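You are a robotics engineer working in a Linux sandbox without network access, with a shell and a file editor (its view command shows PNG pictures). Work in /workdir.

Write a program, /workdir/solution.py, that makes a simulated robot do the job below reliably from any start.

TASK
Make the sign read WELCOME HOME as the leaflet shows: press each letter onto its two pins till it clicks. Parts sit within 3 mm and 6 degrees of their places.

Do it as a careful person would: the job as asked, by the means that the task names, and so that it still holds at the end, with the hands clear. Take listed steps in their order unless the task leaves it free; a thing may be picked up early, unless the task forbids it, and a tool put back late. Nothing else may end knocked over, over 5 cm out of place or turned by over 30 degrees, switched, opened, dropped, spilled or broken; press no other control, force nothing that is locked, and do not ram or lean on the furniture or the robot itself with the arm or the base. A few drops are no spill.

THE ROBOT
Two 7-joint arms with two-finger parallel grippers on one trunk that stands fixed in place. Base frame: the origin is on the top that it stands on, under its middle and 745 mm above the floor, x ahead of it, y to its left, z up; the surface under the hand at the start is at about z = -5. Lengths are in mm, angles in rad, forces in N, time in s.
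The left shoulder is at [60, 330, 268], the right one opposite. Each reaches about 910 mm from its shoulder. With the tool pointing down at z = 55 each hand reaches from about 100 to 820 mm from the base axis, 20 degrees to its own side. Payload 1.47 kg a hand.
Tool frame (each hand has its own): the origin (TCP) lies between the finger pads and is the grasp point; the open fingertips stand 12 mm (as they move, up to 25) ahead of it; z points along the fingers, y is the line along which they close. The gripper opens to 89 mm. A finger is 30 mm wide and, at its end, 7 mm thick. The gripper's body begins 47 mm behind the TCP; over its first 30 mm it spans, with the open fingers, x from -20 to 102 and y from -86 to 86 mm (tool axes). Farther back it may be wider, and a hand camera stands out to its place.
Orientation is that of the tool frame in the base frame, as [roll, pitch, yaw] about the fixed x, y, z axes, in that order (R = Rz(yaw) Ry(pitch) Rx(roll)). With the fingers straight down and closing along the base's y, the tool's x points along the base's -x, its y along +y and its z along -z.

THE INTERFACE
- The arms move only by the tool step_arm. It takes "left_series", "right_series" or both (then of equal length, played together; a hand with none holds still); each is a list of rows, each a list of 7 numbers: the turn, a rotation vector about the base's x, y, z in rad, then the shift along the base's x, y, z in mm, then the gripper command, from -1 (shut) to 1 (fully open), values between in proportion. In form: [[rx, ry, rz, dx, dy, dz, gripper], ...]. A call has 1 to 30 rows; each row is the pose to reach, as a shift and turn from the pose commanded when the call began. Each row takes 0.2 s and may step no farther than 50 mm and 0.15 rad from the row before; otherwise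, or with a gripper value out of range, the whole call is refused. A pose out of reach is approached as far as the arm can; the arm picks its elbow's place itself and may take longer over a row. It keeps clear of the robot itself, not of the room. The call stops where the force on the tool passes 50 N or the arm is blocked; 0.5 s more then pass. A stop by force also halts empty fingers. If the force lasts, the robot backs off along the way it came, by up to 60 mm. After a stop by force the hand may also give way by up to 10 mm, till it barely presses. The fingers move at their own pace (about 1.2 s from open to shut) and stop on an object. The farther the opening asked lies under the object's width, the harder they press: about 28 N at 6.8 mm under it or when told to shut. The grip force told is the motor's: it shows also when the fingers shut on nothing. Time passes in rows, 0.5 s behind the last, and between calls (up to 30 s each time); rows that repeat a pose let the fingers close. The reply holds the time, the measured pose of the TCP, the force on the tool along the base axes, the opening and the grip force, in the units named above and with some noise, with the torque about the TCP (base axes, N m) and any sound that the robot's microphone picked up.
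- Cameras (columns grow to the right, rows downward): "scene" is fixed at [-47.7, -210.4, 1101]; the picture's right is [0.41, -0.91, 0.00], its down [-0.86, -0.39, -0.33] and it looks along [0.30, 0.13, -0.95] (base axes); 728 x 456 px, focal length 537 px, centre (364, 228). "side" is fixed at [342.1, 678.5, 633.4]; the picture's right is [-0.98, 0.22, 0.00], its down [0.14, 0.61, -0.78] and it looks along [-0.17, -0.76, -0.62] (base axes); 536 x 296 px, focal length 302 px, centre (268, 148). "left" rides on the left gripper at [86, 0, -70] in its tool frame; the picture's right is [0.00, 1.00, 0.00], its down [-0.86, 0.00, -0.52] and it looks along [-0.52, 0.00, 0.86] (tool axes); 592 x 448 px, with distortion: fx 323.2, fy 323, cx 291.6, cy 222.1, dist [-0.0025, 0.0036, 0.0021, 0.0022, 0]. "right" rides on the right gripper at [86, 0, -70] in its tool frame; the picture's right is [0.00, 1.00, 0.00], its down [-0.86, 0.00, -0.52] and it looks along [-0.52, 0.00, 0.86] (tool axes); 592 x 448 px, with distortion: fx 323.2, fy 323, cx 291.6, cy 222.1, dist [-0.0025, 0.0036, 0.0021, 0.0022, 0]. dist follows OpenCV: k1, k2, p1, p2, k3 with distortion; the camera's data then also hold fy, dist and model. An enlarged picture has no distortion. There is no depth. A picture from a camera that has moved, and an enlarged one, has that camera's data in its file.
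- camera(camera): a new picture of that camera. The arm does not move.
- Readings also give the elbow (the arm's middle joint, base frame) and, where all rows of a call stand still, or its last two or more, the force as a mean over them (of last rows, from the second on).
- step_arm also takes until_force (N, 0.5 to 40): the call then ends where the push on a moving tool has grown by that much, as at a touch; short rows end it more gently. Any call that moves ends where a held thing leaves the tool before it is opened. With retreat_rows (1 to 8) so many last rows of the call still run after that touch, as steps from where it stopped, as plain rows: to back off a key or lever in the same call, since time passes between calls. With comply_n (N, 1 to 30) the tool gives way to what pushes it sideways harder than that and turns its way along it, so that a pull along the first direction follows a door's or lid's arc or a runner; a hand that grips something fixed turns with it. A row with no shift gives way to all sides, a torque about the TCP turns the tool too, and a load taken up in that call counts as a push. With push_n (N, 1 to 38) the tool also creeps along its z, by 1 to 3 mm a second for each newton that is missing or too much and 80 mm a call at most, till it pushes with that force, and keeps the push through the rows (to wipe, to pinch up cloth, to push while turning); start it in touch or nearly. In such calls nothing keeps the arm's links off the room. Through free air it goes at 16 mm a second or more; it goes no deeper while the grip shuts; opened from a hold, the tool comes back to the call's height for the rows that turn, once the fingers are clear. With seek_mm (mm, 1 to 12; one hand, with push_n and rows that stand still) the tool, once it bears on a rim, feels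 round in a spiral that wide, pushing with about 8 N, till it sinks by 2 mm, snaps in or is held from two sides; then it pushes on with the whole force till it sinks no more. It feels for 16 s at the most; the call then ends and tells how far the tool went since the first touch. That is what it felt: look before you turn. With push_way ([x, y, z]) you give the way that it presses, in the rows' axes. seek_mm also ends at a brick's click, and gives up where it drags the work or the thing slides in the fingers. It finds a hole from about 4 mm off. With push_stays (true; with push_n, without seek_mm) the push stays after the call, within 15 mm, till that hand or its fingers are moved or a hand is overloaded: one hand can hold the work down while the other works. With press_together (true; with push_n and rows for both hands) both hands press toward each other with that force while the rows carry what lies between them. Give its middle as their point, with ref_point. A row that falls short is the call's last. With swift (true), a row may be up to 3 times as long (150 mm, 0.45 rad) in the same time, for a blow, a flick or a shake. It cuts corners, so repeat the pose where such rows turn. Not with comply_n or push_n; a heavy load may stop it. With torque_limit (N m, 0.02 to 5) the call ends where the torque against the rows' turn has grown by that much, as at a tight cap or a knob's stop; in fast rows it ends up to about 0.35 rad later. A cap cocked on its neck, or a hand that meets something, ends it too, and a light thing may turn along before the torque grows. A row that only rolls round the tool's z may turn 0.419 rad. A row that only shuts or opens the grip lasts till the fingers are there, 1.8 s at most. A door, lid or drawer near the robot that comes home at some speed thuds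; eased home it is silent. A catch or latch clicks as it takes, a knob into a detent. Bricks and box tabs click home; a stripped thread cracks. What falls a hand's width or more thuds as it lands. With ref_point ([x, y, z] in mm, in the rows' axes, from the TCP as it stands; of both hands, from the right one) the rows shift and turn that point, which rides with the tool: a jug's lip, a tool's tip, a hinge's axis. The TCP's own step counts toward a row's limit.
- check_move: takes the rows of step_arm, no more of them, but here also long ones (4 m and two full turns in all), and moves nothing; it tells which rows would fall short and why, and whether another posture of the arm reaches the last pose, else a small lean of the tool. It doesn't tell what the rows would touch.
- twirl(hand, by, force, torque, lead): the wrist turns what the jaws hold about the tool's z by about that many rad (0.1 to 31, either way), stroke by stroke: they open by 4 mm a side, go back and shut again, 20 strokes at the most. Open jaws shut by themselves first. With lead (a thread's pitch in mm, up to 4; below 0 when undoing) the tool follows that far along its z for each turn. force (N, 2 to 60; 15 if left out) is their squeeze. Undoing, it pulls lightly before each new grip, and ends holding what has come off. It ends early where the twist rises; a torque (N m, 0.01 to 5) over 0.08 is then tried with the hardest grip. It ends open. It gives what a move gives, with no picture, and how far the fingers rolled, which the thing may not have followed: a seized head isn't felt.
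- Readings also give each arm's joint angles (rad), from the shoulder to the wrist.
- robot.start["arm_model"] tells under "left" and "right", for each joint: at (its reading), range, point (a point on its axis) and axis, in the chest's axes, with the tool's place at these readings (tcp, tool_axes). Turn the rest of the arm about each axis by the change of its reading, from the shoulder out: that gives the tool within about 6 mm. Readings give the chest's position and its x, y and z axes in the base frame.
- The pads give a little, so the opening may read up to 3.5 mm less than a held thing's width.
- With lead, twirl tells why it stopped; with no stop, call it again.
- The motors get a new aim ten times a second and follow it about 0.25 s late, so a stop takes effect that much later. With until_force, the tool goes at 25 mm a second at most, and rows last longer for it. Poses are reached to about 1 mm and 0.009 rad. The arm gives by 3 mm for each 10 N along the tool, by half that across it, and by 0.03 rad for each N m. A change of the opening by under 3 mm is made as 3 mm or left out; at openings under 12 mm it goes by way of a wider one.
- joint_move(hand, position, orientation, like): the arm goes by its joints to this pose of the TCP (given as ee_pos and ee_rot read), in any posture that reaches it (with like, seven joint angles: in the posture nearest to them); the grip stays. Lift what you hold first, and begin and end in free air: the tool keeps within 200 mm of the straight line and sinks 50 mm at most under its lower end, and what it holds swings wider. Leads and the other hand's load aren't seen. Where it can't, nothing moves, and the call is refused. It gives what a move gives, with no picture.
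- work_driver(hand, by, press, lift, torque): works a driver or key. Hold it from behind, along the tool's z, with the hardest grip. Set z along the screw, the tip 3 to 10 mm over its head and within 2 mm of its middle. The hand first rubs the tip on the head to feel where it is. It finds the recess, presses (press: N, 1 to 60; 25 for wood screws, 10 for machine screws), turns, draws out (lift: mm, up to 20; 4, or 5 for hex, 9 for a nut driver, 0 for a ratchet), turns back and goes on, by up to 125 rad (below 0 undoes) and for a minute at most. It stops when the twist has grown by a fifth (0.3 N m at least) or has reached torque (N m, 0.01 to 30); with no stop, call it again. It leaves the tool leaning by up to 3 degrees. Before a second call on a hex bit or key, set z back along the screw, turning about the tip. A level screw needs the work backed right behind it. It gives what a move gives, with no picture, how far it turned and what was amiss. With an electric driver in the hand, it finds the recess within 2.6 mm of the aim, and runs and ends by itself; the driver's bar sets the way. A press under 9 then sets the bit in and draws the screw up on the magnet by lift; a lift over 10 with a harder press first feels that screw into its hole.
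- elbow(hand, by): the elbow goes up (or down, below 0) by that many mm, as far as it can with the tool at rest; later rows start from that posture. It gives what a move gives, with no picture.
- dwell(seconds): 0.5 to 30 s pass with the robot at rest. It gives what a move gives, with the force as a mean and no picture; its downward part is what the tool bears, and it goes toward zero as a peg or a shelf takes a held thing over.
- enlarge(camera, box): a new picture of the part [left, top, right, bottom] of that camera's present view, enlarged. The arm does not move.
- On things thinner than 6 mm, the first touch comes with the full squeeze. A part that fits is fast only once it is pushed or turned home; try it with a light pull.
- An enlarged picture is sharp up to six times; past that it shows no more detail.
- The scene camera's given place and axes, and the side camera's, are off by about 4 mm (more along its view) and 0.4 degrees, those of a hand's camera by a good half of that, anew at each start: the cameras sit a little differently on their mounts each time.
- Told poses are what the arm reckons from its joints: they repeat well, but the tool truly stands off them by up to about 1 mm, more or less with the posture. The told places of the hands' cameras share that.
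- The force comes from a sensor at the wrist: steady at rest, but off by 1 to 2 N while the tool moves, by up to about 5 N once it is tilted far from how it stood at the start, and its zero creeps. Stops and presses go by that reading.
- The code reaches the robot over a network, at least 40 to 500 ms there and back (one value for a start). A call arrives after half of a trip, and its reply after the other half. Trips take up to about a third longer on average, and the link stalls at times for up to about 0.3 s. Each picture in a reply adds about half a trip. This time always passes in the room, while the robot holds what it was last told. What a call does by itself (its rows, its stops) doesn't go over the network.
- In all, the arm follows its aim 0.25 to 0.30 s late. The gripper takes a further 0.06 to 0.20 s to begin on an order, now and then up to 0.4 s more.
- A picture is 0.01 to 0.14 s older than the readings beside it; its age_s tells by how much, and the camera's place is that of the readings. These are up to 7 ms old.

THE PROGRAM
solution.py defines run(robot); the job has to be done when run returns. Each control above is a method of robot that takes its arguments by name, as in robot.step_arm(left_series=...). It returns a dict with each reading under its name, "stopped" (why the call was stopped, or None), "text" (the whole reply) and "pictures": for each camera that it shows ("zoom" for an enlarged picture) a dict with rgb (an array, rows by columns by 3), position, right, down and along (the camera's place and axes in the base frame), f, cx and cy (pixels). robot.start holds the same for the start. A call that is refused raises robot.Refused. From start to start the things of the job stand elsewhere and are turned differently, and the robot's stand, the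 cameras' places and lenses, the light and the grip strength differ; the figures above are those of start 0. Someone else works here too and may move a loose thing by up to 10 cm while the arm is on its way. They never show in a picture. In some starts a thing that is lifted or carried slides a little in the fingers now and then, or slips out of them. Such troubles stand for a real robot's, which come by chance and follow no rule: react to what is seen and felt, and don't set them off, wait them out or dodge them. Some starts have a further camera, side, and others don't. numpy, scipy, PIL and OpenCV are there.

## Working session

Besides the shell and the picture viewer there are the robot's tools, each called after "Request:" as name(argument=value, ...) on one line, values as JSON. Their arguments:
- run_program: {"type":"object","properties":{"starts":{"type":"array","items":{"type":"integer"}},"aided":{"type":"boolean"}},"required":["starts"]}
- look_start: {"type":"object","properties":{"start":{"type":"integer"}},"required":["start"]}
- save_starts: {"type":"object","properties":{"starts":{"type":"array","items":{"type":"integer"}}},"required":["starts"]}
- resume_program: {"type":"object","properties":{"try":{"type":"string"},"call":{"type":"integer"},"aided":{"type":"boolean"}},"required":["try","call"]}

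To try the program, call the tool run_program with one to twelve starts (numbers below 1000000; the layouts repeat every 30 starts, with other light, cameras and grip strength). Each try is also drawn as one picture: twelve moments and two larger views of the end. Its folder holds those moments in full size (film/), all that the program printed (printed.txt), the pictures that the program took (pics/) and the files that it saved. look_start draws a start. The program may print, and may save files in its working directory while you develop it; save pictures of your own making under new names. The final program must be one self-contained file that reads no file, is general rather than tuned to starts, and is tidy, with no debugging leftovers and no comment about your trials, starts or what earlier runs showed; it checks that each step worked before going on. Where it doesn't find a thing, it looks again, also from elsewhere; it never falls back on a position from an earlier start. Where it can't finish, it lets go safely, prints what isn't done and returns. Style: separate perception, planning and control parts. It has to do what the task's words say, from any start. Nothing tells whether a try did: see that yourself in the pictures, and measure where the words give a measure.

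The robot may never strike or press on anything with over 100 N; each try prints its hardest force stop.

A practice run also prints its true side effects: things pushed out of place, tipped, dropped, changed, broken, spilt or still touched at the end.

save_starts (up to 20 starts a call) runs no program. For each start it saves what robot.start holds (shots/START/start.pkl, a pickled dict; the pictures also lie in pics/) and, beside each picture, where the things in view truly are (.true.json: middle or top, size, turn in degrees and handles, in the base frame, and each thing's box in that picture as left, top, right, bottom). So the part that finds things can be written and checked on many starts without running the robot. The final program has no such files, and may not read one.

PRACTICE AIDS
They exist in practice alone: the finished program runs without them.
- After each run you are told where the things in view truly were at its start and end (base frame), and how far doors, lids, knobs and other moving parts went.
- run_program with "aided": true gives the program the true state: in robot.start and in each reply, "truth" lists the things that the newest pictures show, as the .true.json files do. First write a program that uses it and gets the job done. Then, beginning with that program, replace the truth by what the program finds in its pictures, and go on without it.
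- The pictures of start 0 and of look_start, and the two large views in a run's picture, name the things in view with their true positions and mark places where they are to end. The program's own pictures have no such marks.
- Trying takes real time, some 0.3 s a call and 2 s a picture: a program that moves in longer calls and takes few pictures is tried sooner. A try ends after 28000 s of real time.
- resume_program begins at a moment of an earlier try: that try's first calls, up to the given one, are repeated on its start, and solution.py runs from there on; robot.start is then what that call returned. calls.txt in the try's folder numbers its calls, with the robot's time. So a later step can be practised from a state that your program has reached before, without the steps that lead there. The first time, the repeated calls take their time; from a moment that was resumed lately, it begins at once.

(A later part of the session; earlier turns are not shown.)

```bash
cd /workdir && cat src/00_head.py src/10_models.py src/11_arm.py
```

```text
"""Makes the sign read WELCOME HOME by pressing each letter onto its two pins.

Parts of this file:
  geometry    poses and convex solids
  models      the letters, the board, the leaflet, the table and the arms
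  perception  finds those things in pictures
  planning    postures, grips and collision-free routes
  control     the arms' moves, picking and pressing
  task        the leaflet's steps, with their checks and recoveries

Lengths are in mm, angles in rad, forces in N. Poses are 4 x 4 matrices in the base frame.
"""
import collections
import contextlib
import functools
import itertools
from dataclasses import dataclass, replace

import cv2
import numpy as np
from scipy import ndimage, optimize, spatial
from scipy.spatial.transform import Rotation

HANDS = ("left", "right")
OTHER = {"left": "right", "right": "left"}


class Trouble(Exception):
    """A step did not work out."""


class Refusal(Trouble):
    """The robot did not take a move."""


class Impasse(Trouble):
    """Trying the step again would not help."""


# ======================================================================================
# Geometry
# ======================================================================================

def rot_z(angle):
    angle = np.asarray(angle, float)
    c, s, o = np.cos(angle), np.sin(angle), np.zeros_like(angle)
    return np.stack([c, -s, o, s, c, o, o, o, o + 1], -1).reshape(angle.shape + (3, 3))


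def rot_y(angle):
    angle = np.asarray(angle, float)
    c, s, o = np.cos(angle), np.sin(angle), np.zeros_like(angle)
    return np.stack([c, o, s, o, o + 1, o, -s, o, c], -1).reshape(angle.shape + (3, 3))


def make_pose(axes, place):
    pose = np.eye(4)
    pose[:3, :3], pose[:3, 3] = axes, place
    return pose


def shift(x=0.0, y=0.0, z=0.0, yaw=0.0):
    return make_pose(rot_z(yaw), (x, y, z))


def turn(rotation_vector):
    return make_pose(Rotation.from_rotvec(rotation_vector).as_matrix(), 0.0)


def inverse(pose):
    return make_pose(pose[:3, :3].T, -pose[:3, :3].T @ pose[:3, 3])


def apply(pose, points):
    return np.asarray(points, float) @ pose[:3, :3].T + pose[:3, 3]


def at_height(points, z=0.0):
    points = np.asarray(points, float)
    return np.concatenate([points, np.full(points.shape[:-1] + (1,), z)], -1)


def yaw_of(pose):
    return float(np.arctan2(pose[1, 0], pose[0, 0]))


def tilt_of(pose):
    """Angle between the pose's z axis and the vertical, whichever way up it is."""
    return float(np.arccos(min(1.0, abs(pose[2, 2]))))


def turn_between(start, end):
    return Rotation.from_matrix(end[:3, :3] @ start[:3, :3].T).as_rotvec()


def angle_between(a, b):
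    return float(np.linalg.norm(turn_between(a, b)))


def apart(a, b):
    """Level distance between two poses."""
    return float(np.linalg.norm(a[:2, 3] - b[:2, 3]))


def grid(*axes):
    """All combinations of the given values, one to a row."""
    return np.stack(np.meshgrid(*axes, indexing="ij"), -1).reshape(-1, len(axes)).astype(float)


def circle(radius, count=16):
    angles = np.arange(count) * 2 * np.pi / count
    return radius * np.c_[np.cos(angles), np.sin(angles)]


def rectangle(half_x, half_y):
    return np.array([(-1, -1), (1, -1), (1, 1), (-1, 1)]) * np.array([half_x, half_y], float)


def edge_samples(polygon, spacing):
    """Points along a polygon, and the normals that point to the right of its course."""
    points, normals = [], []
    for a, b in zip(polygon, np.roll(polygon, -1, 0)):
        length = np.linalg.norm(b - a)
        count = int(round(length / spacing))
        points += [a + (b - a) * (i + 1) / (count + 1) for i in range(count)]
        normals += [np.array([b[1] - a[1], a[0] - b[0]]) / length for _ in range(count)]
    return np.array(points), np.array(normals)


def solid(pose, faces):
    """A convex solid as rows (normal, offset), from such rows in the pose's own frame."""
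    faces = np.array(faces, float)
    normals = faces[:, :3] @ pose[:3, :3].T
    return np.c_[normals, faces[:, 3] + normals @ pose[:3, 3]]


def box(pose, half_size):
    return solid(pose, np.c_[np.r_[np.eye(3), -np.eye(3)], np.tile(half_size, 2)])


def distance_to(body, points):
    beyond = points @ body[:, :3].T - body[:, 3]
    return np.sqrt((np.maximum(beyond, 0) ** 2).sum(-1)) + np.minimum(beyond.max(-1), 0)


# ======================================================================================
# Models
# ======================================================================================

LETTER_THICKNESS = 16.0
LETTER_HEIGHT = 49.4
HOLE_RADIUS = 2.5

FACE_UP, ON_EDGE, FACE_DOWN = 1, 0, -1
MIDDLE = shift(z=-LETTER_THICKNESS / 2)
FLIPS = [MIDDLE @ turn(axis) @ inverse(MIDDLE) for axis in ((np.pi, 0, 0), (0, np.pi, 0))]
FLAT = shift(z=LETTER_THICKNESS)


def lie_of(pose):
    return round(pose[2, 2])


def middle_of(pose):
    return (pose @ MIDDLE)[:3, 3]


@dataclass(frozen=True)
class Grip:
    """Where the pads meet a letter, in the letter's frame. With no yaw, they close on its head and foot."""
    x: float
    y: float
    yaw: float
    width: float
    cost: float = 0.0
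    in_notch: bool = False
    firm: bool = True


BY_THE_FACES = Grip(0, 0, 0, LETTER_THICKNESS, firm=False)


def corner_grips(outline):
    """Grips across a letter's two diagonals, for drawing it out of a tight spot."""
    grips = []
    for diagonal in ((1, 1.05), (-1, 1.05)):
        low, high = outline[np.argsort(outline @ diagonal)[[0, -1]]]
        grips.append(Grip(*(low + high) / 2, -np.arctan2(*(high - low)), np.linalg.norm(high - low), 3.0, firm=False))
    return grips


class Shape:
    """A letter. Its frame lies in the middle of its face, with x along the text."""

    def __init__(self, name, outline, holes, grips, counter=None):
        self.name = name
        self.outline = np.array(outline, float)
        self.counter = None if counter is None else np.array(counter, float)
        self.holes = np.array(holes, float)
        self.grips = grips + corner_grips(self.outline)
        self.half = np.abs(self.outline).max(0)
        rings = [self.outline] if counter is None else [self.outline, self.counter]
        self.face = cv2.fillPoly(np.zeros((320, 320), np.uint8), [np.int32(4 * ring + 160.5) for ring in rings], 1)
        self.corners = np.r_[at_height(self.outline), at_height(self.outline, -LETTER_THICKNESS)]
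        self.look_alikes = [change for change in (shift(), shift(yaw=np.pi), *FLIPS)
                            if spatial.distance.cdist(self.holes @ change[:2, :2], self.holes).min(1).max() < 0.1]
        self.fits = [change for change in self.look_alikes if lie_of(change) == FACE_UP]
        self.reversible = len(self.fits) < len(self.look_alikes)

    @functools.cache
    def rims(self, spacing, holes=True):
        """Points on the edges of the face, with normals that point off the wood."""
        parts = [edge_samples(self.outline, spacing)]
        if self.counter is not None:
            parts.append(edge_samples(self.counter[::-1], spacing))
        if holes:
            ring = circle(1.0, int(20 / spacing))
            parts += [(hole + HOLE_RADIUS * ring, -ring) for hole in self.holes]
        return tuple(at_height(np.concatenate(part)) for part in zip(*parts))

    def covers(self, points):
        cells = np.clip(4 * points[..., :2] + 160.5, 0, 319).astype(int)
        return self.face[cells[..., 1], cells[..., 0]] > 0

    def edges_from(self, eye, spacing):
        """Points on all edges that show from a place, with their tangents and a direction off the wood."""
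        rim, normals = self.rims(spacing)
        posts = np.concatenate([at_height(self.outline, -depth) for depth in np.arange(2, LETTER_THICKNESS - 1, 2 * spacing)])
        points = np.r_[rim, rim - (0, 0, LETTER_THICKNESS), posts]
        tangents = np.r_[np.tile(np.cross((0, 0, 1), normals), (2, 1)), np.tile((0, 0, 1), (len(posts), 1))]
        rays = (eye - points) / np.linalg.norm(eye - points, axis=1, keepdims=True)
        trails = points + np.geomspace(0.8, 60, 22)[:, None, None] * rays
        shown = ~(self.covers(trails) & (trails[..., 2] < 0) & (trails[..., 2] > -LETTER_THICKNESS)).any(0)
        return points[shown], tangents[shown], points[shown] - MIDDLE[:3, 3]

    def stands(self):
        """The poses in which it stands on a side, its weight over the origin and its back toward y."""
        weight = (np.argwhere(self.face.T).mean(0) - 160) / 4
        hull, stands = spatial.ConvexHull(self.outline - weight), []
        for (a, b), (x, y, offset) in zip(hull.points[hull.simplices], hull.equations):
            if a @ (b - a) < 0 < b @ (b - a):
                upright = shift(z=-offset) @ turn((np.pi / 2, 0, 0)) @ shift(yaw=-np.pi / 2 - np.arctan2(y, x))
                stands.append(upright @ shift(*-weight, LETTER_THICKNESS / 2))
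        return stands

    def spheres(self, pose):
        radius = LETTER_THICKNESS / 2
        centres = at_height(grid(*[np.linspace(-1, 1, 4)] * 2) * (self.half - 0.8 * radius), -radius)
        return at_height(apply(pose, centres), radius)

    def nearest_fit(self, pose, other):
        """Of the poses in which the letter looks as it does in `pose`, the one most like `other`."""
        return min((pose @ change for change in self.look_alikes), key=lambda fit: angle_between(fit, other))

    def body(self, pose):
        return box(pose @ shift(z=-LETTER_THICKNESS / 2), (*self.half, LETTER_THICKNESS / 2))


def mirrored(points, sign):
    """An outline that goes on as its own mirror image."""
    return list(points) + [(x * sign[0], y * sign[1]) for x, y in points[::-1]]


def letter_shapes():
    top, tall, across = LETTER_HEIGHT / 2, LETTER_HEIGHT, np.pi / 2
    sideways, downward = (-1, 1), (1, -1)
    outer = [(21.7, 10.8), (17.6, 20.6), (7.8, top)]
    inner = [(10.55, 10.0), (9.4, 12.8), (6.6, 14.0)]
    shapes = [
        Shape("W", mirrored([(0, -5.0), (7.5, -top), (19.3, -top), (28.65, top), (17.9, top),
                             (12.35, -7.0), (4.85, 13.75)], sideways),
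              [(-21.25, 13.85), (21.25, 13.85)],
              [Grip(0, -5.5, 0, 38.5, in_notch=True), Grip(-18.6, 0, 0, tall, 1.0),
               Grip(18.6, 0, 0, tall, 1.0), Grip(0, 16, across, 57.3, 2.0)]),
        Shape("E", mirrored([(12.75, 4.9), (-6.4, 4.9), (-6.4, 14.25), (17.7, 14.25), (17.7, top),
                             (-17.7, top)], downward),
              [(-12.0, -18.25), (-12.0, 18.25)],
              [Grip(-6, 0, 0, tall), Grip(0, 14, across, 35.4, 0.8), Grip(0, -14, across, 35.4, 0.8)]),
        Shape("L", [(-16.7, -top), (16.7, -top), (16.7, -13.75), (-5.4, -13.75), (-5.4, top),
                    (-16.7, top)],
              [(-11.0, 17.8), (10.0, -19.2)],
              [Grip(-5, 0, 0, tall), Grip(0, -14, across, 33.4, 0.8)]),
        Shape("C", mirrored(mirrored(inner, sideways)[::-1] + [(10.55, 7.0), (21.7, 7.0)]
                            + mirrored(outer, sideways), downward),
              [(-16.0, 0.0), (0.0, 19.3)],
              [Grip(-2, 0, 0, tall), Grip(0, 0, across, 43.4, 0.8)]),
        Shape("O", mirrored(mirrored(outer, sideways), downward),
              [(-16.0, 0.0), (16.0, 0.0)],
              [Grip(0, 0, 0, tall), Grip(0, 0, across, 43.4, 0.8)],
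              counter=mirrored(mirrored(inner, sideways), downward)),
        Shape("M", mirrored([(0, -14.6), (13.35, 4.95), (13.35, -top), (top, -top), (top, top),
                             (13.45, top), (0, 3.85)], sideways),
              [(-19.0, -16.85), (19.0, -16.85)],
              [Grip(0, -8, across, tall), Grip(-15, 0, 0, tall, 1.0), Grip(15, 0, 0, tall, 1.0)]),
        Shape("H", mirrored(mirrored([(19.7, top), (8.55, top), (8.55, 5.4)], sideways), downward),
              [(-14.0, 15.85), (14.0, -15.85)],
              [Grip(0, 0, 0, tall), Grip(0, 0, across, 39.4, 0.8)]),
    ]
    return {shape.name: shape for shape in shapes}


SHAPES = letter_shapes()

# The board's frame lies in the middle of its teal face, with x along the text.
BOARD_HALF = (220.0, 92.0)
BOARD_THICKNESS = 16.0
BORDER_WIDTH, BORDER_HEIGHT = 8.0, 3.0
PIN_HEIGHT = 10.0
PIN_HULL = np.concatenate([at_height(circle(r), z) for r, z in ((2.2, 0), (2.2, 7.2), (1.45, PIN_HEIGHT))])
ROW_OFFSET, LETTER_GAP = 41.5, 12.95


@dataclass(eq=False)
class Slot:
    """A letter's place on the board."""
    name: str
    shape: Shape
    pose: np.ndarray
    pins: np.ndarray


def board_slots():
    slots = []
    for word, y in (("WELCOME", ROW_OFFSET), ("HOME", -ROW_OFFSET)):
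        shapes = [SHAPES[name] for name in word]
        x = -sum(shape.half[0] for shape in shapes) - LETTER_GAP * (len(word) - 1) / 2
        for number, shape in enumerate(shapes, 1):
            x += shape.half[0]
            slots.append(Slot(f"{shape.name} (letter {number} of {word})", shape, shift(x, y, LETTER_THICKNESS),
                              at_height(shape.holes + (x, y))))
            x += shape.half[0] + LETTER_GAP
    return slots


SLOTS = board_slots()
BOARD_CORNERS = at_height(rectangle(*BOARD_HALF))

# The leaflet leans back over its foot; its frame lies in the foot's middle, with y to the back.
LEAFLET_HALF = (210.0, 98.0)
LEAFLET_LEAN, LEAFLET_LENGTH = np.radians(60), 305.0
SHEET = shift(y=-LEAFLET_HALF[1]) @ turn((LEAFLET_LEAN, 0, 0)) @ shift(y=LEAFLET_LENGTH / 2)
LEAFLET_CORNERS = np.r_[apply(SHEET, at_height(rectangle(LEAFLET_HALF[0], LEAFLET_LENGTH / 2))),
                        at_height(rectangle(*LEAFLET_HALF))[2:]]

# The table's frame lies in the middle of its top, with x to the right and y to the back.
TABLE_HALF = (625.0, 400.0)
WALL_GAPS = {(1, 0): 10.0, (0, 1): 10.0, (-1, 0): 350.0, (0, -1): 400.0}
TABLE_LEVEL = -5.0

FULL_OPENING = 88.9


def finger_reach(opening):
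    """How far the fingertips stand ahead of the TCP; they swing on links 55 mm long."""
    return 25.3 - 55.0 + np.sqrt(55.0 ** 2 - (opening / 2 - 9.0) ** 2)


# The right arm with all joints at zero, from its shoulder. The left arm is its mirror image.
SHOULDER = np.array([60.0, -330.0, 268.0])
JOINT_POINTS = np.array([(0, 0, 0), (0, 0, 0), (0, 0, 293), (52.5, 0, 293), (-25, 0, 635.5),
                         (-25, 0, 635.5), (-101, 0, 732.5)], float)
TOOL_AT_ZERO = make_pose(np.diag([-1.0, -1.0, 1.0]), (-101, 0, 882.3))
JOINT_RANGE = np.array([(-3.054, 3.054), (-2.024, 2.059), (-3.054, 3.054), (-0.052, 3.159),
                        (-3.054, 3.054), (-1.5, 3.106), (-3.054, 3.054)])
MIRROR = {"left": np.array([1.0, -1.0, 1.0]), "right": np.ones(3)}
FINGERS_DOWN = np.diag([1.0, -1.0, -1.0, 1.0])
CAMERA_MOUNT = shift(86, 0, -70) @ turn((0, -0.545, 0)) @ shift(yaw=np.pi / 2)
CAMERA_FIELD = (0.88, 0.66)
PLATE_HALF = (76.0, 76.0, 10.0)

# Capsules (end, end, radius) that wrap the arm's foot and its first six links.
LINK_CAPSULES = [
    [((0, 0, -250), (0, 0, -120), 48), ((-70, -10, -236), (-70, 10, -236), 20)],
    [((0, 0, -95), (0, 0, -25), 48), ((0, -8, 0), (0, 35, 0), 49)],
    [((0, 72, 0), (0, 72, 108), 48), ((0, 36, 108), (0, 36, 108), 47), ((0, 0, 105), (0, 0, 185), 44)],
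    [((0, 0, 215), (20, 0, 270), 44), ((52, 24, 293), (52, -30, 293), 45)],
    [((52, -70, 293), (-25, -66, 378), 44), ((-25, -33, 378), (-25, -33, 378), 43),
     ((-25, 0, 378), (-25, 0, 460), 43)],
    [((-25, -5, 485), (-25, -5, 485), 42), ((-25, -35, 515), (-25, -60, 555), 33),
     ((-25, -60, 585), (-25, -58, 635), 38)],
    [((-25, -25, 635), (-25, 20, 635), 41), ((-63, 0, 640), (-63, 0, 640), 42),
     ((-101, 0, 630), (-101, 0, 700), 41)],
]
MAST_CAPSULES = [((0, 0, 0), (0, 0, 60), 49), ((-76, 0, 102), (40, 0, 102), 33),
                 ((-10, 0, 135), (-25, 0, 195), 27), ((-30, 0, 215), (-150, 0, 690), 22),
                 ((-140, -45, 800), (-140, 45, 800), 75)]


def beads(capsules, spacing=0.7):
    """Spheres, as rows (centre, radius), that fill the capsules."""
    rows = []
    for a, b, radius in capsules:
        count = 1 + int(np.ceil(np.linalg.norm(np.subtract(b, a)) / (spacing * radius)))
        rows += [(*centre, radius) for centre in np.linspace(a, b, count)]
    return np.array(rows, float)


LINK_SPHERES = [beads(capsules) for capsules in LINK_CAPSULES]
LINK_STARTS = np.cumsum([0] + [len(spheres) for spheres in LINK_SPHERES])
MAST_SPHERES = beads(MAST_CAPSULES, 0.9)

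# The robot keeps a hand out of this space round its own arm's foot, and round the other arm's.
OWN_FOOT = beads([((0, 0, -255), (0, 0, -255), 75), ((0, 0, -215), (0, 0, -185), 84), ((0, 0, -150), (0, 0, -150), 80),
                  ((0, 0, -110), (0, 0, -60), 73)]) + (*SHOULDER, 0)
OTHER_FOOT = beads([((0, 0, -220), (0, 0, 0), 150)]) + (*SHOULDER * MIRROR["left"], 0)


def hand_spheres(opening):
    """Spheres that wrap the gripper and its camera, in the tool's frame."""
    tip, pad = finger_reach(opening), opening / 2
    half = [(x, pad + 3.6, tip - back, 3.9) for x in (-12, -6, 0, 6, 12) for back in (3.9, 12)]
    half += [(x, pad + 10.5, tip - back, 3.9) for x in (-4.5, 4.5) for back in (12.6, 18)]
    half += [(x, pad + 6, tip - back, 8) for x in (-8, 8) for back in (24, 35)]
    half += [(0, pad + 13, tip - 50, 18), (0, pad + 25, tip - 72, 18), (0, 28, -70, 24), (0, 18, -102, 36),
             (0, 40, -165, 14), (-44, 8, -122, 17), (-44, 8, -100, 17)]
    middle = [(0, 0, -70, 24), (0, 0, -135, 39), (0, 0, -160, 39),
              (92, 0, -83, 22), (66, 0, -100, 13), (48, 0, -112, 13)]
    return np.concatenate([half, np.array(half) * (1, -1, 1, 1), middle])


def link_frames(joints):
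    """Axes and shifts that carry each part of the right arm from zero to the given postures."""
    axes = np.broadcast_to(np.eye(3), (len(joints), 3, 3))
    frames = [(axes, np.broadcast_to(SHOULDER, (len(joints), 3)))]
    for k, point in enumerate(JOINT_POINTS):
        axes, place = frames[-1]
        turned = axes @ (rot_y if k % 2 else rot_z)(joints[:, k])
        frames.append((turned, place + (axes - turned) @ point))
    return frames


def mirror_pose(hand, pose):
    sign = np.r_[MIRROR[hand], 1.0]
    return pose * sign * sign[:, None]


def tool_poses(hand, joints):
    axes, place = link_frames(joints)[-1]
    poses = np.tile(np.eye(4), (len(joints), 1, 1))
    poses[:, :3, :3], poses[:, :3, 3] = axes, place
    return mirror_pose(hand, poses @ TOOL_AT_ZERO)


def arm_spheres(hand, joints, tool_spheres):
    """Centres (posture by sphere) and radii of the spheres of an arm and of what rides on its tool."""
    riding = np.c_[apply(TOOL_AT_ZERO, tool_spheres[:, :3] * MIRROR[hand]), tool_spheres[:, 3]]
    parts = LINK_SPHERES + [riding]
    centres = [part[:, :3] @ axes.transpose(0, 2, 1) + place[:, None]
               for part, (axes, place) in zip(parts, link_frames(joints))]
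    return np.concatenate(centres, 1) * MIRROR[hand], np.concatenate(parts)[:, 3]


def standing_spheres(hand, joints, opening=FULL_OPENING):
    centres, radii = arm_spheres(hand, np.array([joints]), hand_spheres(opening))
    return np.c_[centres[0], radii]


def robot_spheres(reading):
    """Spheres that wrap the whole robot as it stands in a reading."""
    return np.concatenate([MAST_SPHERES] + [
        standing_spheres(hand, reading[hand + "_joint angles"], reading[hand + "_grip_width"]) for hand in HANDS])
```

```bash
cd /workdir && cat src/20_view.py src/23_letters.py
```

```text
# ======================================================================================
# Perception
# ======================================================================================

BALL = np.concatenate([at_height(circle(np.cos(a), 12), np.sin(a)) for a in np.linspace(-1.3, 1.3, 7)])
WARMTH, COOLNESS, PALENESS = (1, 0, -1), (-1, 0, 1), (-1, 0, 2)
OPPONENTS = np.float32([(5, 5, 5), (15, 0, -15)]).T


class View:
    """A picture with its camera. The camera's frame has x to the right and z along the view."""

    def __init__(self, picture, spheres=(), correction=None):
        self.rgb = np.asarray(picture["rgb"], np.float32)
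        axes = np.column_stack([picture["right"], picture["down"], picture["along"]])
        self.pose = make_pose(Rotation.from_matrix(axes).as_matrix(), picture["position"])
        if correction is not None:
            self.pose = self.pose @ correction
        self.eye = self.pose[:3, 3]
        self.focal = float(picture["f"])
        self.centre = np.array([picture["cx"], picture["cy"]], float) - 0.5
        self.size = np.array(self.rgb.shape[1::-1])
        if "dist" in picture:
            lens, plain = (np.array([[self.focal, 0, self.centre[0]], [0, fy, self.centre[1]], [0, 0, 1]])
                           for fy in (picture["fy"], self.focal))
            self.rgb = cv2.undistort(self.rgb, lens, np.array(picture["dist"], float), None, plain)
        self.light = cv2.GaussianBlur(self.rgb, (0, 0), 0.7).min(2)
        self.colour = np.sqrt(cv2.GaussianBlur(self.rgb, (0, 0), 0.7)) @ OPPONENTS
        self.hidden = np.zeros(self.rgb.shape[:2], np.uint8)
        for sphere in spheres:
            if (sphere[:3] - self.eye) @ self.pose[:3, 2] > sphere[3] + 15:
                self.hide(sphere[:3] + BALL * (sphere[3] + 0.006 * np.linalg.norm(sphere[:3] - self.eye)))

    def hide(self, corners):
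        """Marks what lies behind a convex body as unseen."""
        depths = (corners - self.eye) @ self.pose[:3, 2] - 12.0
        ahead = depths > 0
        cuts = [a + (b - a) * near / (near - far) for b, far in zip(corners[~ahead], depths[~ahead])
                for a, near in zip(corners[ahead], depths[ahead])]
        if ahead.any():
            outline = self.project(np.vstack([corners[ahead], *cuts])).round().astype(np.int32)
            cv2.fillConvexPoly(self.hidden, cv2.convexHull(outline), 1)

    def shows(self, points, border=2.0):
        pixels = self.project(points)
        return self.holds(pixels, border) & (sample(self.hidden, pixels) == 0)

    def tone(self, weights):
        """A weighted sum of the channels' logarithms; NaN where the view is hidden."""
        tone = np.log(cv2.GaussianBlur(self.rgb, (0, 0), 0.8) + 6) @ np.float32(weights)
        return np.where(self.hidden > 0, np.nan, tone)

    def pale(self):
        """Marks what is whiter than the table's wood."""
        tones = np.log(cv2.GaussianBlur(self.rgb, (0, 0), 1.0) + 2)
        warmth = tones @ np.float32(WARMTH)
        wood = (warmth > 0.25) & (tones[..., 0] > 3.8) | (warmth == warmth.max())
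        return np.uint8((warmth < np.median(warmth[wood]) - 0.18) & (warmth > -0.2) & (self.hidden == 0)
                        & (tones[..., 2] > np.median(tones[wood, 2]) - 0.2))

    def grain(self, blur):
        """The direction across the edges as complex numbers of twice the angle; of size 1 where an edge is clear."""
        down, right = np.gradient(self.colour, axis=(0, 1))
        grain = ndimage.gaussian_filter(((right + 1j * down) ** 2).sum(2), 0.7)
        return ndimage.gaussian_filter(grain / (np.abs(grain) + 6.0) * (self.hidden == 0), blur)

    def project(self, points):
        local = (np.asarray(points, float) - self.eye) @ self.pose[:3, :3]
        pixels = self.centre + self.focal * local[..., :2] / np.maximum(local[..., 2:], 1.0)
        return np.where(local[..., 2:] > 1.0, np.clip(pixels, -2e4, 2e4), -2e4)

    def scale(self, point):
        """Pixels to the millimetre at a point."""
        return self.focal / max(1.0, (point - self.eye) @ self.pose[:3, 2])

    def on_plane(self, pixels, z):
        rays = at_height((np.asarray(pixels, float) - self.centre) / self.focal, 1.0) @ self.pose[:3, :3].T
        return self.eye + rays * (z - self.eye[2]) / np.minimum(rays[..., 2:], -1e-3)

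    def holds(self, pixels, border=2.0):
        return ((pixels >= border) & (pixels <= self.size - 1 - border)).all(-1)


def sample(image, pixels):
    return ndimage.map_coordinates(image, [pixels[..., 1], pixels[..., 0]], order=1, mode="nearest")


def find_edges(image, pixels, normals, reach):
    """Offset and steepness of the edge near each pixel, along its normal.

    In a grey picture an edge is a fall in brightness, in a coloured one any change.
    """
    steps = np.arange(-np.ceil(reach) - 1, np.ceil(reach) + 1.1, 0.5)
    lines = pixels[:, None] + steps[None, :, None] * normals[:, None]
    profiles = np.array([sample(channel, lines) for channel in np.atleast_3d(image).transpose(2, 0, 1)])
    falls = ndimage.gaussian_filter1d(profiles, 1.2, order=1, mode="nearest") * -2
    fall = falls[0] if len(falls) == 1 else np.linalg.norm(falls, axis=0)
    peaks = (fall[:, 1:-1] >= fall[:, :-2]) & (fall[:, 1:-1] > fall[:, 2:])
    merit = peaks * fall[:, 1:-1] * np.exp(-(steps[1:-1] / reach) ** 2)
    rows, best = np.arange(len(pixels)), merit.argmax(1) + 1
    before, at, after = (fall[rows, best + k] for k in (-1, 0, 1))
    fraction = np.clip(0.5 * (after - before) / np.maximum(2 * at - before - after, 1e-6), -1, 1)
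    return steps[best] + 0.5 * fraction, np.where(merit.max(1) > 0, at, 0.0)


def edge_matches(view, grain, points, tangents):
    """For each set of points on a body's edges, how well the picture's edges run along them."""
    pixels = view.project(points)
    along = (view.project(points + 0.1 * tangents) - pixels) @ (1, 1j)
    columns, rows = np.moveaxis(np.clip(pixels + 0.5, 0, view.size - 1).astype(int), -1, 0)
    return -(grain[rows, columns] * np.exp(-2j * np.angle(along))).real.mean(-1)


def moved(pose, change):
    """A pose turned about its own origin and shifted, both in base axes."""
    return make_pose(Rotation.from_rotvec(change[3:6]).as_matrix() @ pose[:3, :3], pose[:3, 3] + change[:3])


def fit_edges(view, image, pose, edges, spread, reaches):
    """Fits a body's pose to edges in a picture.

    edges(pose) gives the points, tangents and outward directions of the edges that show from
    there. spread is how far each of the pose's six figures is expected to be off. Returns the
    pose and the share of the edges that the picture bears out.
    """
    start, change, support = pose, np.zeros(7), 0.0
    stiffness = np.diag(1.0 / np.r_[spread, 0.3] ** 2)
    for reach in reaches:
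        points, tangents, outward = edges(pose)
        pixels = view.project(apply(pose, points))
        along = view.project(apply(pose, points + 0.1 * tangents)) - pixels
        normals = along[:, ::-1] * (1, -1) / np.maximum(np.linalg.norm(along, axis=1, keepdims=True), 1e-9)
        away = view.project(apply(pose, points + 0.1 * outward)) - pixels
        normals *= np.sign((normals * away).sum(1, keepdims=True))
        offsets, steepness = find_edges(image, pixels, normals, reach)
        shown = view.shows(apply(pose, points))
        steepness *= shown
        clear = np.clip(steepness / max(4.0, 0.5 * np.percentile(steepness, 75)), 0, 1)
        slopes = np.ones((len(points), 7))
        for k, step in enumerate(np.eye(6) * 1e-3):
            slopes[:, k] = ((view.project(apply(moved(pose, step), points)) - pixels) * normals).sum(1) * 1e3
        step = np.zeros(7)
        for width in (1.0, 0.5, 0.25, 0.25):
            miss = offsets - change[6] - slopes @ step
            weights = clear ** 2 / (1 + (miss / (width * reach)) ** 2) ** 2 / (0.3 * reach) ** 2
            step = np.linalg.solve(slopes.T * weights @ slopes + stiffness,
                                   slopes.T * weights @ (offsets - change[6]) - stiffness @ change)
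        change += step
        pose = moved(start, change)
        tolerance = 0.6 + 0.15 * view.scale(pose[:3, 3])
        support = np.sum((np.abs(miss) < tolerance) & (clear > 0.25)) / (0.6 * shown.sum() + 0.4 * len(shown))
    return pose, support


def fit_letter(view, shape, pose, spread, fingers=()):
    """Refines a letter's pose that is right to about 3 mm; between fingers, to about 1 mm.

    There its face is no brighter than its sides or what lies behind it, so any change of colour counts
    as an edge, and on the near side the lower edges are taken.
    """
    points, normals = shape.rims(1.0)
    on_hole = np.linalg.norm(points[:, None, :2] - shape.holes, axis=2).min(1) < HOLE_RADIUS + 0.1

    def edges(now):
        eye = apply(inverse(now), view.eye)
        near, far = sorted((0.0, -LETTER_THICKNESS), key=lambda z: abs(eye[2] - z))
        height = abs(eye[2] - near) + 0.1
        facing = np.where(on_hole, 0.0, ((eye - points) * normals).sum(1) / height)
        rim, usable = points + (0, 0, near), (facing < 0.02) | (facing > 0.15)
        if fingers:
            rim[facing > 0.15, 2] = far
            rays = rim + np.linspace(0, 1, 7)[:, None, None] * (eye - rim) * LETTER_THICKNESS / height
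            usable &= (facing < 0.02) | ~shape.covers(rays[1:]).any(0)
            for finger in fingers:
                usable &= distance_to(finger, apply(now, rays)).min(0) > 1.2
        return rim[usable], np.cross((0, 0, 1), normals[usable]), normals[usable]

    scale = view.scale(pose[:3, 3])
    reaches = [max(2.0, scale * mm) for mm in (3, 2.1, 1.2, 0.7, 0.5)[2 * bool(fingers):]]
    return fit_edges(view, view.colour if fingers else view.light, pose, edges, spread, reaches)


CELL, WINDOW = 2.0, 41


def edge_templates(kinds, ray):
    """For each (shape, pose), the inward normals of its outline as seen along a ray, on a coarse level grid."""
    templates = np.zeros((len(kinds), WINDOW, WINDOW, 2), np.float32)
    for template, (shape, pose) in zip(templates, kinds):
        points, normals = shape.rims(1.0, holes=False)
        flatten = pose[:2, :2] - np.outer(ray[:2], pose[2, :2]) / ray[2]
        cells = np.clip(np.round(points[:, :2] @ flatten.T / CELL).astype(int) + WINDOW // 2, 0, WINDOW - 1)
        inward = -normals[:, :2] @ np.linalg.pinv(flatten)
        np.add.at(template, tuple(cells.T), inward / np.linalg.norm(inward, axis=1, keepdims=True) / len(points))
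    return kinds, templates.transpose(0, 3, 1, 2).reshape(len(kinds), -1)


def turns_of(shape):
    return [shift(yaw=yaw) for yaw in np.radians(np.arange(0, 360 / len(shape.fits), 6))]


FLAT_TEMPLATES = edge_templates([(shape, pose) for shape in SHAPES.values() for pose in turns_of(shape)], (0, 0, 1))
TILTS = [turn(vector) for vector in at_height(np.r_[[(0, 0)], circle(0.3, 6), circle(0.55, 10), circle(0.8, 12)])]
LYING_FLAT = (6, 6, 2, 0.01, 0.01, 0.1)


def letter_candidates(view, plane, half, kinds, templates, keep=3, least=0.45):
    """Spots in a level rectangle that look like letters, each with its likeliest shapes and poses."""
    xs, ys = (np.arange(-h - CELL * (WINDOW // 2), h + CELL * (WINDOW // 2), CELL) for h in half)
    points = apply(plane, at_height(grid(xs, ys))).reshape(len(xs), len(ys), 3)
    pixels = view.project(points).astype(np.float32)
    blur = np.clip(0.6 * view.scale(view.on_plane(view.size / 2, plane[2, 3])), 0.4, 4.0)
    white = np.log(cv2.GaussianBlur(view.rgb, (0, 0), blur).min(2) + 10)
    white = cv2.remap(white, pixels, None, cv2.INTER_LINEAR, borderMode=cv2.BORDER_REPLICATE)
    shown = cv2.remap(1 - view.hidden, pixels, None, cv2.INTER_NEAREST)
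    strokes = (cv2.morphologyEx(white, cv2.MORPH_TOPHAT, np.ones((17, 17), np.uint8)) > 0.3) * shown
    crowded = cv2.blur(strokes.astype(np.float32), (25, 25)) > 0.22
    slopes = np.array(np.gradient(cv2.GaussianBlur(white, (0, 0), 0.6)))
    slopes *= shown / np.sqrt((slopes ** 2).sum(0) + 0.05 ** 2)
    windows = np.lib.stride_tricks.sliding_window_view(slopes, (2, WINDOW, WINDOW))[0]
    cells = np.argwhere(crowded[WINDOW // 2:-(WINDOW // 2), WINDOW // 2:-(WINDOW // 2)])
    scores = np.zeros((len(cells), len(templates)), np.float32)
    for first in range(0, len(cells), 1000):
        part = cells[first:first + 1000]
        scores[first:first + 1000] = windows[part[:, 0], part[:, 1]].reshape(len(part), -1) @ templates.T
    spots, peaks, candidates = points[tuple((cells + WINDOW // 2).T)], scores.max(1), []
    while peaks.max(initial=0) > least and len(candidates) < 40:
        near = np.linalg.norm(spots - spots[peaks.argmax()], axis=1) < 14
        peaks[near] = 0
        guesses = []
        for k in np.argsort(-scores[near].max(0))[:14 * keep]:
            shape, pose = kinds[k]
            pose = shift(*spots[near][scores[near, k].argmax()], yaw_of(plane)) @ pose
            if len(guesses) < keep and all(
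                    shape is not other or angle_between(shape.nearest_fit(pose, taken), taken) > 0.3
                    for other, taken in guesses):
                guesses.append((shape, pose))
        candidates.append(guesses)
    return candidates


@dataclass(eq=False)
class Letter:
    shape: Shape
    pose: np.ndarray
    support: float = 1.0
    detail: float = 0.0


def find_letters(view, plane, half):
    """The letters whose upper faces lie in a level rectangle."""
    found = []
    for guesses in letter_candidates(view, plane, half, *FLAT_TEMPLATES):
        if any(apart(guesses[0][1], other.pose) < 30 and other.support > 0.9 for other in found):
            continue
        fits = [Letter(shape, *fit_letter(view, shape, pose, LYING_FLAT), view.scale(pose[:3, 3]))
                for shape, pose in guesses]
        found.append(max(fits, key=lambda letter: letter.support))
    return distinct(letter for letter in found if letter.support > 0.78)


def with_likelier_side(view, letter):
    """A letter that lies flat, turned over if its holes show that it lies face down."""
    poses = [letter.pose @ flip for flip in FLIPS]
    back = max((fit_letter(view, letter.shape, pose, LYING_FLAT) for pose in poses), key=lambda fit: fit[1])
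    return Letter(letter.shape, *back, letter.detail) if back[1] > letter.support + 0.025 and not letter.shape.reversible else letter


def fit_freely(view, shape, pose):
    """A letter near a pose, at whatever height and tilt."""
    scale = view.scale(pose[:3, 3])
    for _ in range(2):
        if lie_of(pose) == ON_EDGE:
            pose, support = fit_edges(view, view.colour, pose, lambda now: shape.edges_from(apply(inverse(now), view.eye), 1.0),
                                      (3, 3, 1, 0.02, 0.02, 0.08), [max(2.0, scale * mm) for mm in (2, 1.2, 0.7)])
        else:
            pose, support = fit_letter(view, shape, pose, (12, 12, 12, 0.15, 0.15, 0.15))
    return Letter(shape, pose, support * stands_out(view, shape, pose), scale)


def stands_out(view, shape, pose):
    """Whether a picture is pale on the top of a letter in this pose, and mostly not so round it."""
    rim, normals = shape.rims(2.0, holes=False)
    top = rim - 3 * normals - (0, 0, LETTER_THICKNESS * (pose[2, 2] < 0))
    if lie_of(pose) == ON_EDGE:
        top = apply(MIDDLE, rim[normals @ pose[2, :3] > 0.4])
        top = top[top @ pose[2, :3] > np.median(top @ pose[2, :3]) - 1]
    outline = view.project(apply(pose, shape.corners))
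    points, outward = edge_samples(outline[spatial.ConvexHull(outline, qhull_options="QJ").vertices], 2.0)
    if len(points) < 10 or len(points) > 1000:
        return False
    around = points + 4 * view.scale(pose[:3, 3]) * outward
    on_top = sample(view.pale, view.project(apply(pose, top))) * view.shows(apply(pose, top))
    return on_top.mean() > 0.6 and sample(view.pale, around).mean() < (0.3 if lie_of(pose) == ON_EDGE else 0.7)


def pale_spots(view, level, known):
    """Where pale things of a letter's size show on a level, other than the bodies with the known corners."""
    scale = np.clip(view.scale(view.on_plane(view.size / 2, level)), 0.5, 3.0)
    mask, sliver = view.pale.copy(), np.ones((2 * round(1.5 * scale) + 1,) * 2, np.uint8)
    for corners in known:
        if view.holds(view.project(corners)).any():
            cv2.fillConvexPoly(mask, cv2.convexHull(view.project(corners).astype(np.int32)), 0)
    density = cv2.GaussianBlur(np.float32(cv2.morphologyEx(mask, cv2.MORPH_OPEN, sliver)), (0, 0), 12 * scale)
    spots = []
    while density.max() > 0.13 and len(spots) < 60:
        peak = cv2.minMaxLoc(density)[3]
        spots.append(view.on_plane(peak, level))
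        cv2.circle(density, peak, int(40 * scale), 0, -1)
    return spots


def find_leaning_letters(view, shape, spot):
    """The letters of one shape that lie or lean near a spot, with either face up."""
    sides = [shift()] if shape.reversible else [shift(), turn((np.pi, 0, 0))]
    kinds = [(shape, tilt @ pose @ side) for tilt in TILTS for pose in turns_of(shape) for side in sides]
    candidates = letter_candidates(view, shift(*spot), (26, 26), *edge_templates(kinds, spot - view.eye), 6, 0.5)
    return [fit_freely(view, shape, pose @ shift(z=LETTER_THICKNESS * (pose[2, 2] < 0)))
            for guesses in candidates[:2] for _, pose in guesses]


def find_standing_letters(view, shape, spot, level):
    """The likeliest poses of a letter that stands on a side, on a level, with its top in line with a spot."""
    grain, guesses = view.grain(0.8 * view.scale(spot)), []
    slides = at_height(grid(*[np.arange(-20, 21, 2.0)] * 2))
    for stand, yaw in itertools.product(shape.stands, np.radians(np.arange(0, 180 if shape.reversible else 360, 7.5))):
        top = view.on_plane(view.project(spot), level + 0.8 * apply(stand, shape.corners)[:, 2].max())
        pose = shift(*top[:2], level, yaw) @ stand
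        points, tangents, _ = shape.edges_from(apply(inverse(pose), view.eye), 3.0)
        scores = edge_matches(view, grain, apply(pose, points) + slides[:, None], tangents @ pose[:3, :3].T)
        guesses.append((scores.max() * len(points) ** 0.3, shift(*slides[scores.argmax()]) @ pose))
    guesses.sort(key=lambda guess: -guess[0])
    return [fit_freely(view, shape, pose) for _, pose in guesses[:6]]


def as_it_stood(pose, earlier):
    """A standing letter's new place and heading, with the side that it was earlier seen to stand on.

    From straight above, its sides and faces cannot be told apart.
    """
    heading = np.angle((complex(*pose[:2, 2]) / complex(*earlier[:2, 2])) ** 2) / 2
    return shift(*middle_of(pose)[:2], 0, heading) @ shift(*-middle_of(earlier)[:2]) @ earlier


def distinct(letters):
    """Of letters seen in one place, the one that the picture bears out best."""
    kept = []
    for letter in sorted(letters, key=lambda letter: -letter.support):
        if all(apart(letter.pose, other.pose) > 30 for other in kept):
            kept.append(letter)
    return kept


def find_held_letter(view, shape, tool, opening, expected):
    """The pose of the letter in the fingers, which may have slid or swung from where it is expected."""
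    fingers = [box(tool @ shift(0, side * (opening / 2 + 4), finger_reach(opening) - 25), (15, 4, 25))
               for side in (-1, 1)]
    grain, guesses = view.grain(0.4 * view.scale(expected[:3, 3])), []
    slides = grid(np.arange(-13, 13.1, 0.8), (-0.8, 0, 0.8), np.arange(-5, 11, 0.8)) @ tool[:3, :3].T
    for swing in np.arange(-0.42, 0.43, 0.06):
        pose = moved(expected, np.r_[0, 0, 0, swing * tool[:3, 1]])
        points, tangents, _ = shape.edges_from(apply(inverse(pose), view.eye), 3.0)
        scores = edge_matches(view, grain, apply(pose, points) + slides[:, None], tangents @ pose[:3, :3].T)
        guesses.append((scores.max() * (1 - 0.4 * abs(swing)), shift(*slides[scores.argmax()]) @ pose))
    guesses.sort(key=lambda guess: -guess[0])
    fits = []
    for pose in [expected] + [pose for _, pose in guesses[:3]]:
        for _ in range(2):
            pose, support = fit_letter(view, shape, pose, (4, 4, 4, 0.07, 0.07, 0.05), fingers)
        sideways = abs((middle_of(pose) - middle_of(expected)) @ tool[:3, 1])
        fits.append((pose, support * (sideways < 5)))
    return max(fits, key=lambda fit: fit[1] - 0.2 * angle_between(fit[0], expected))
```

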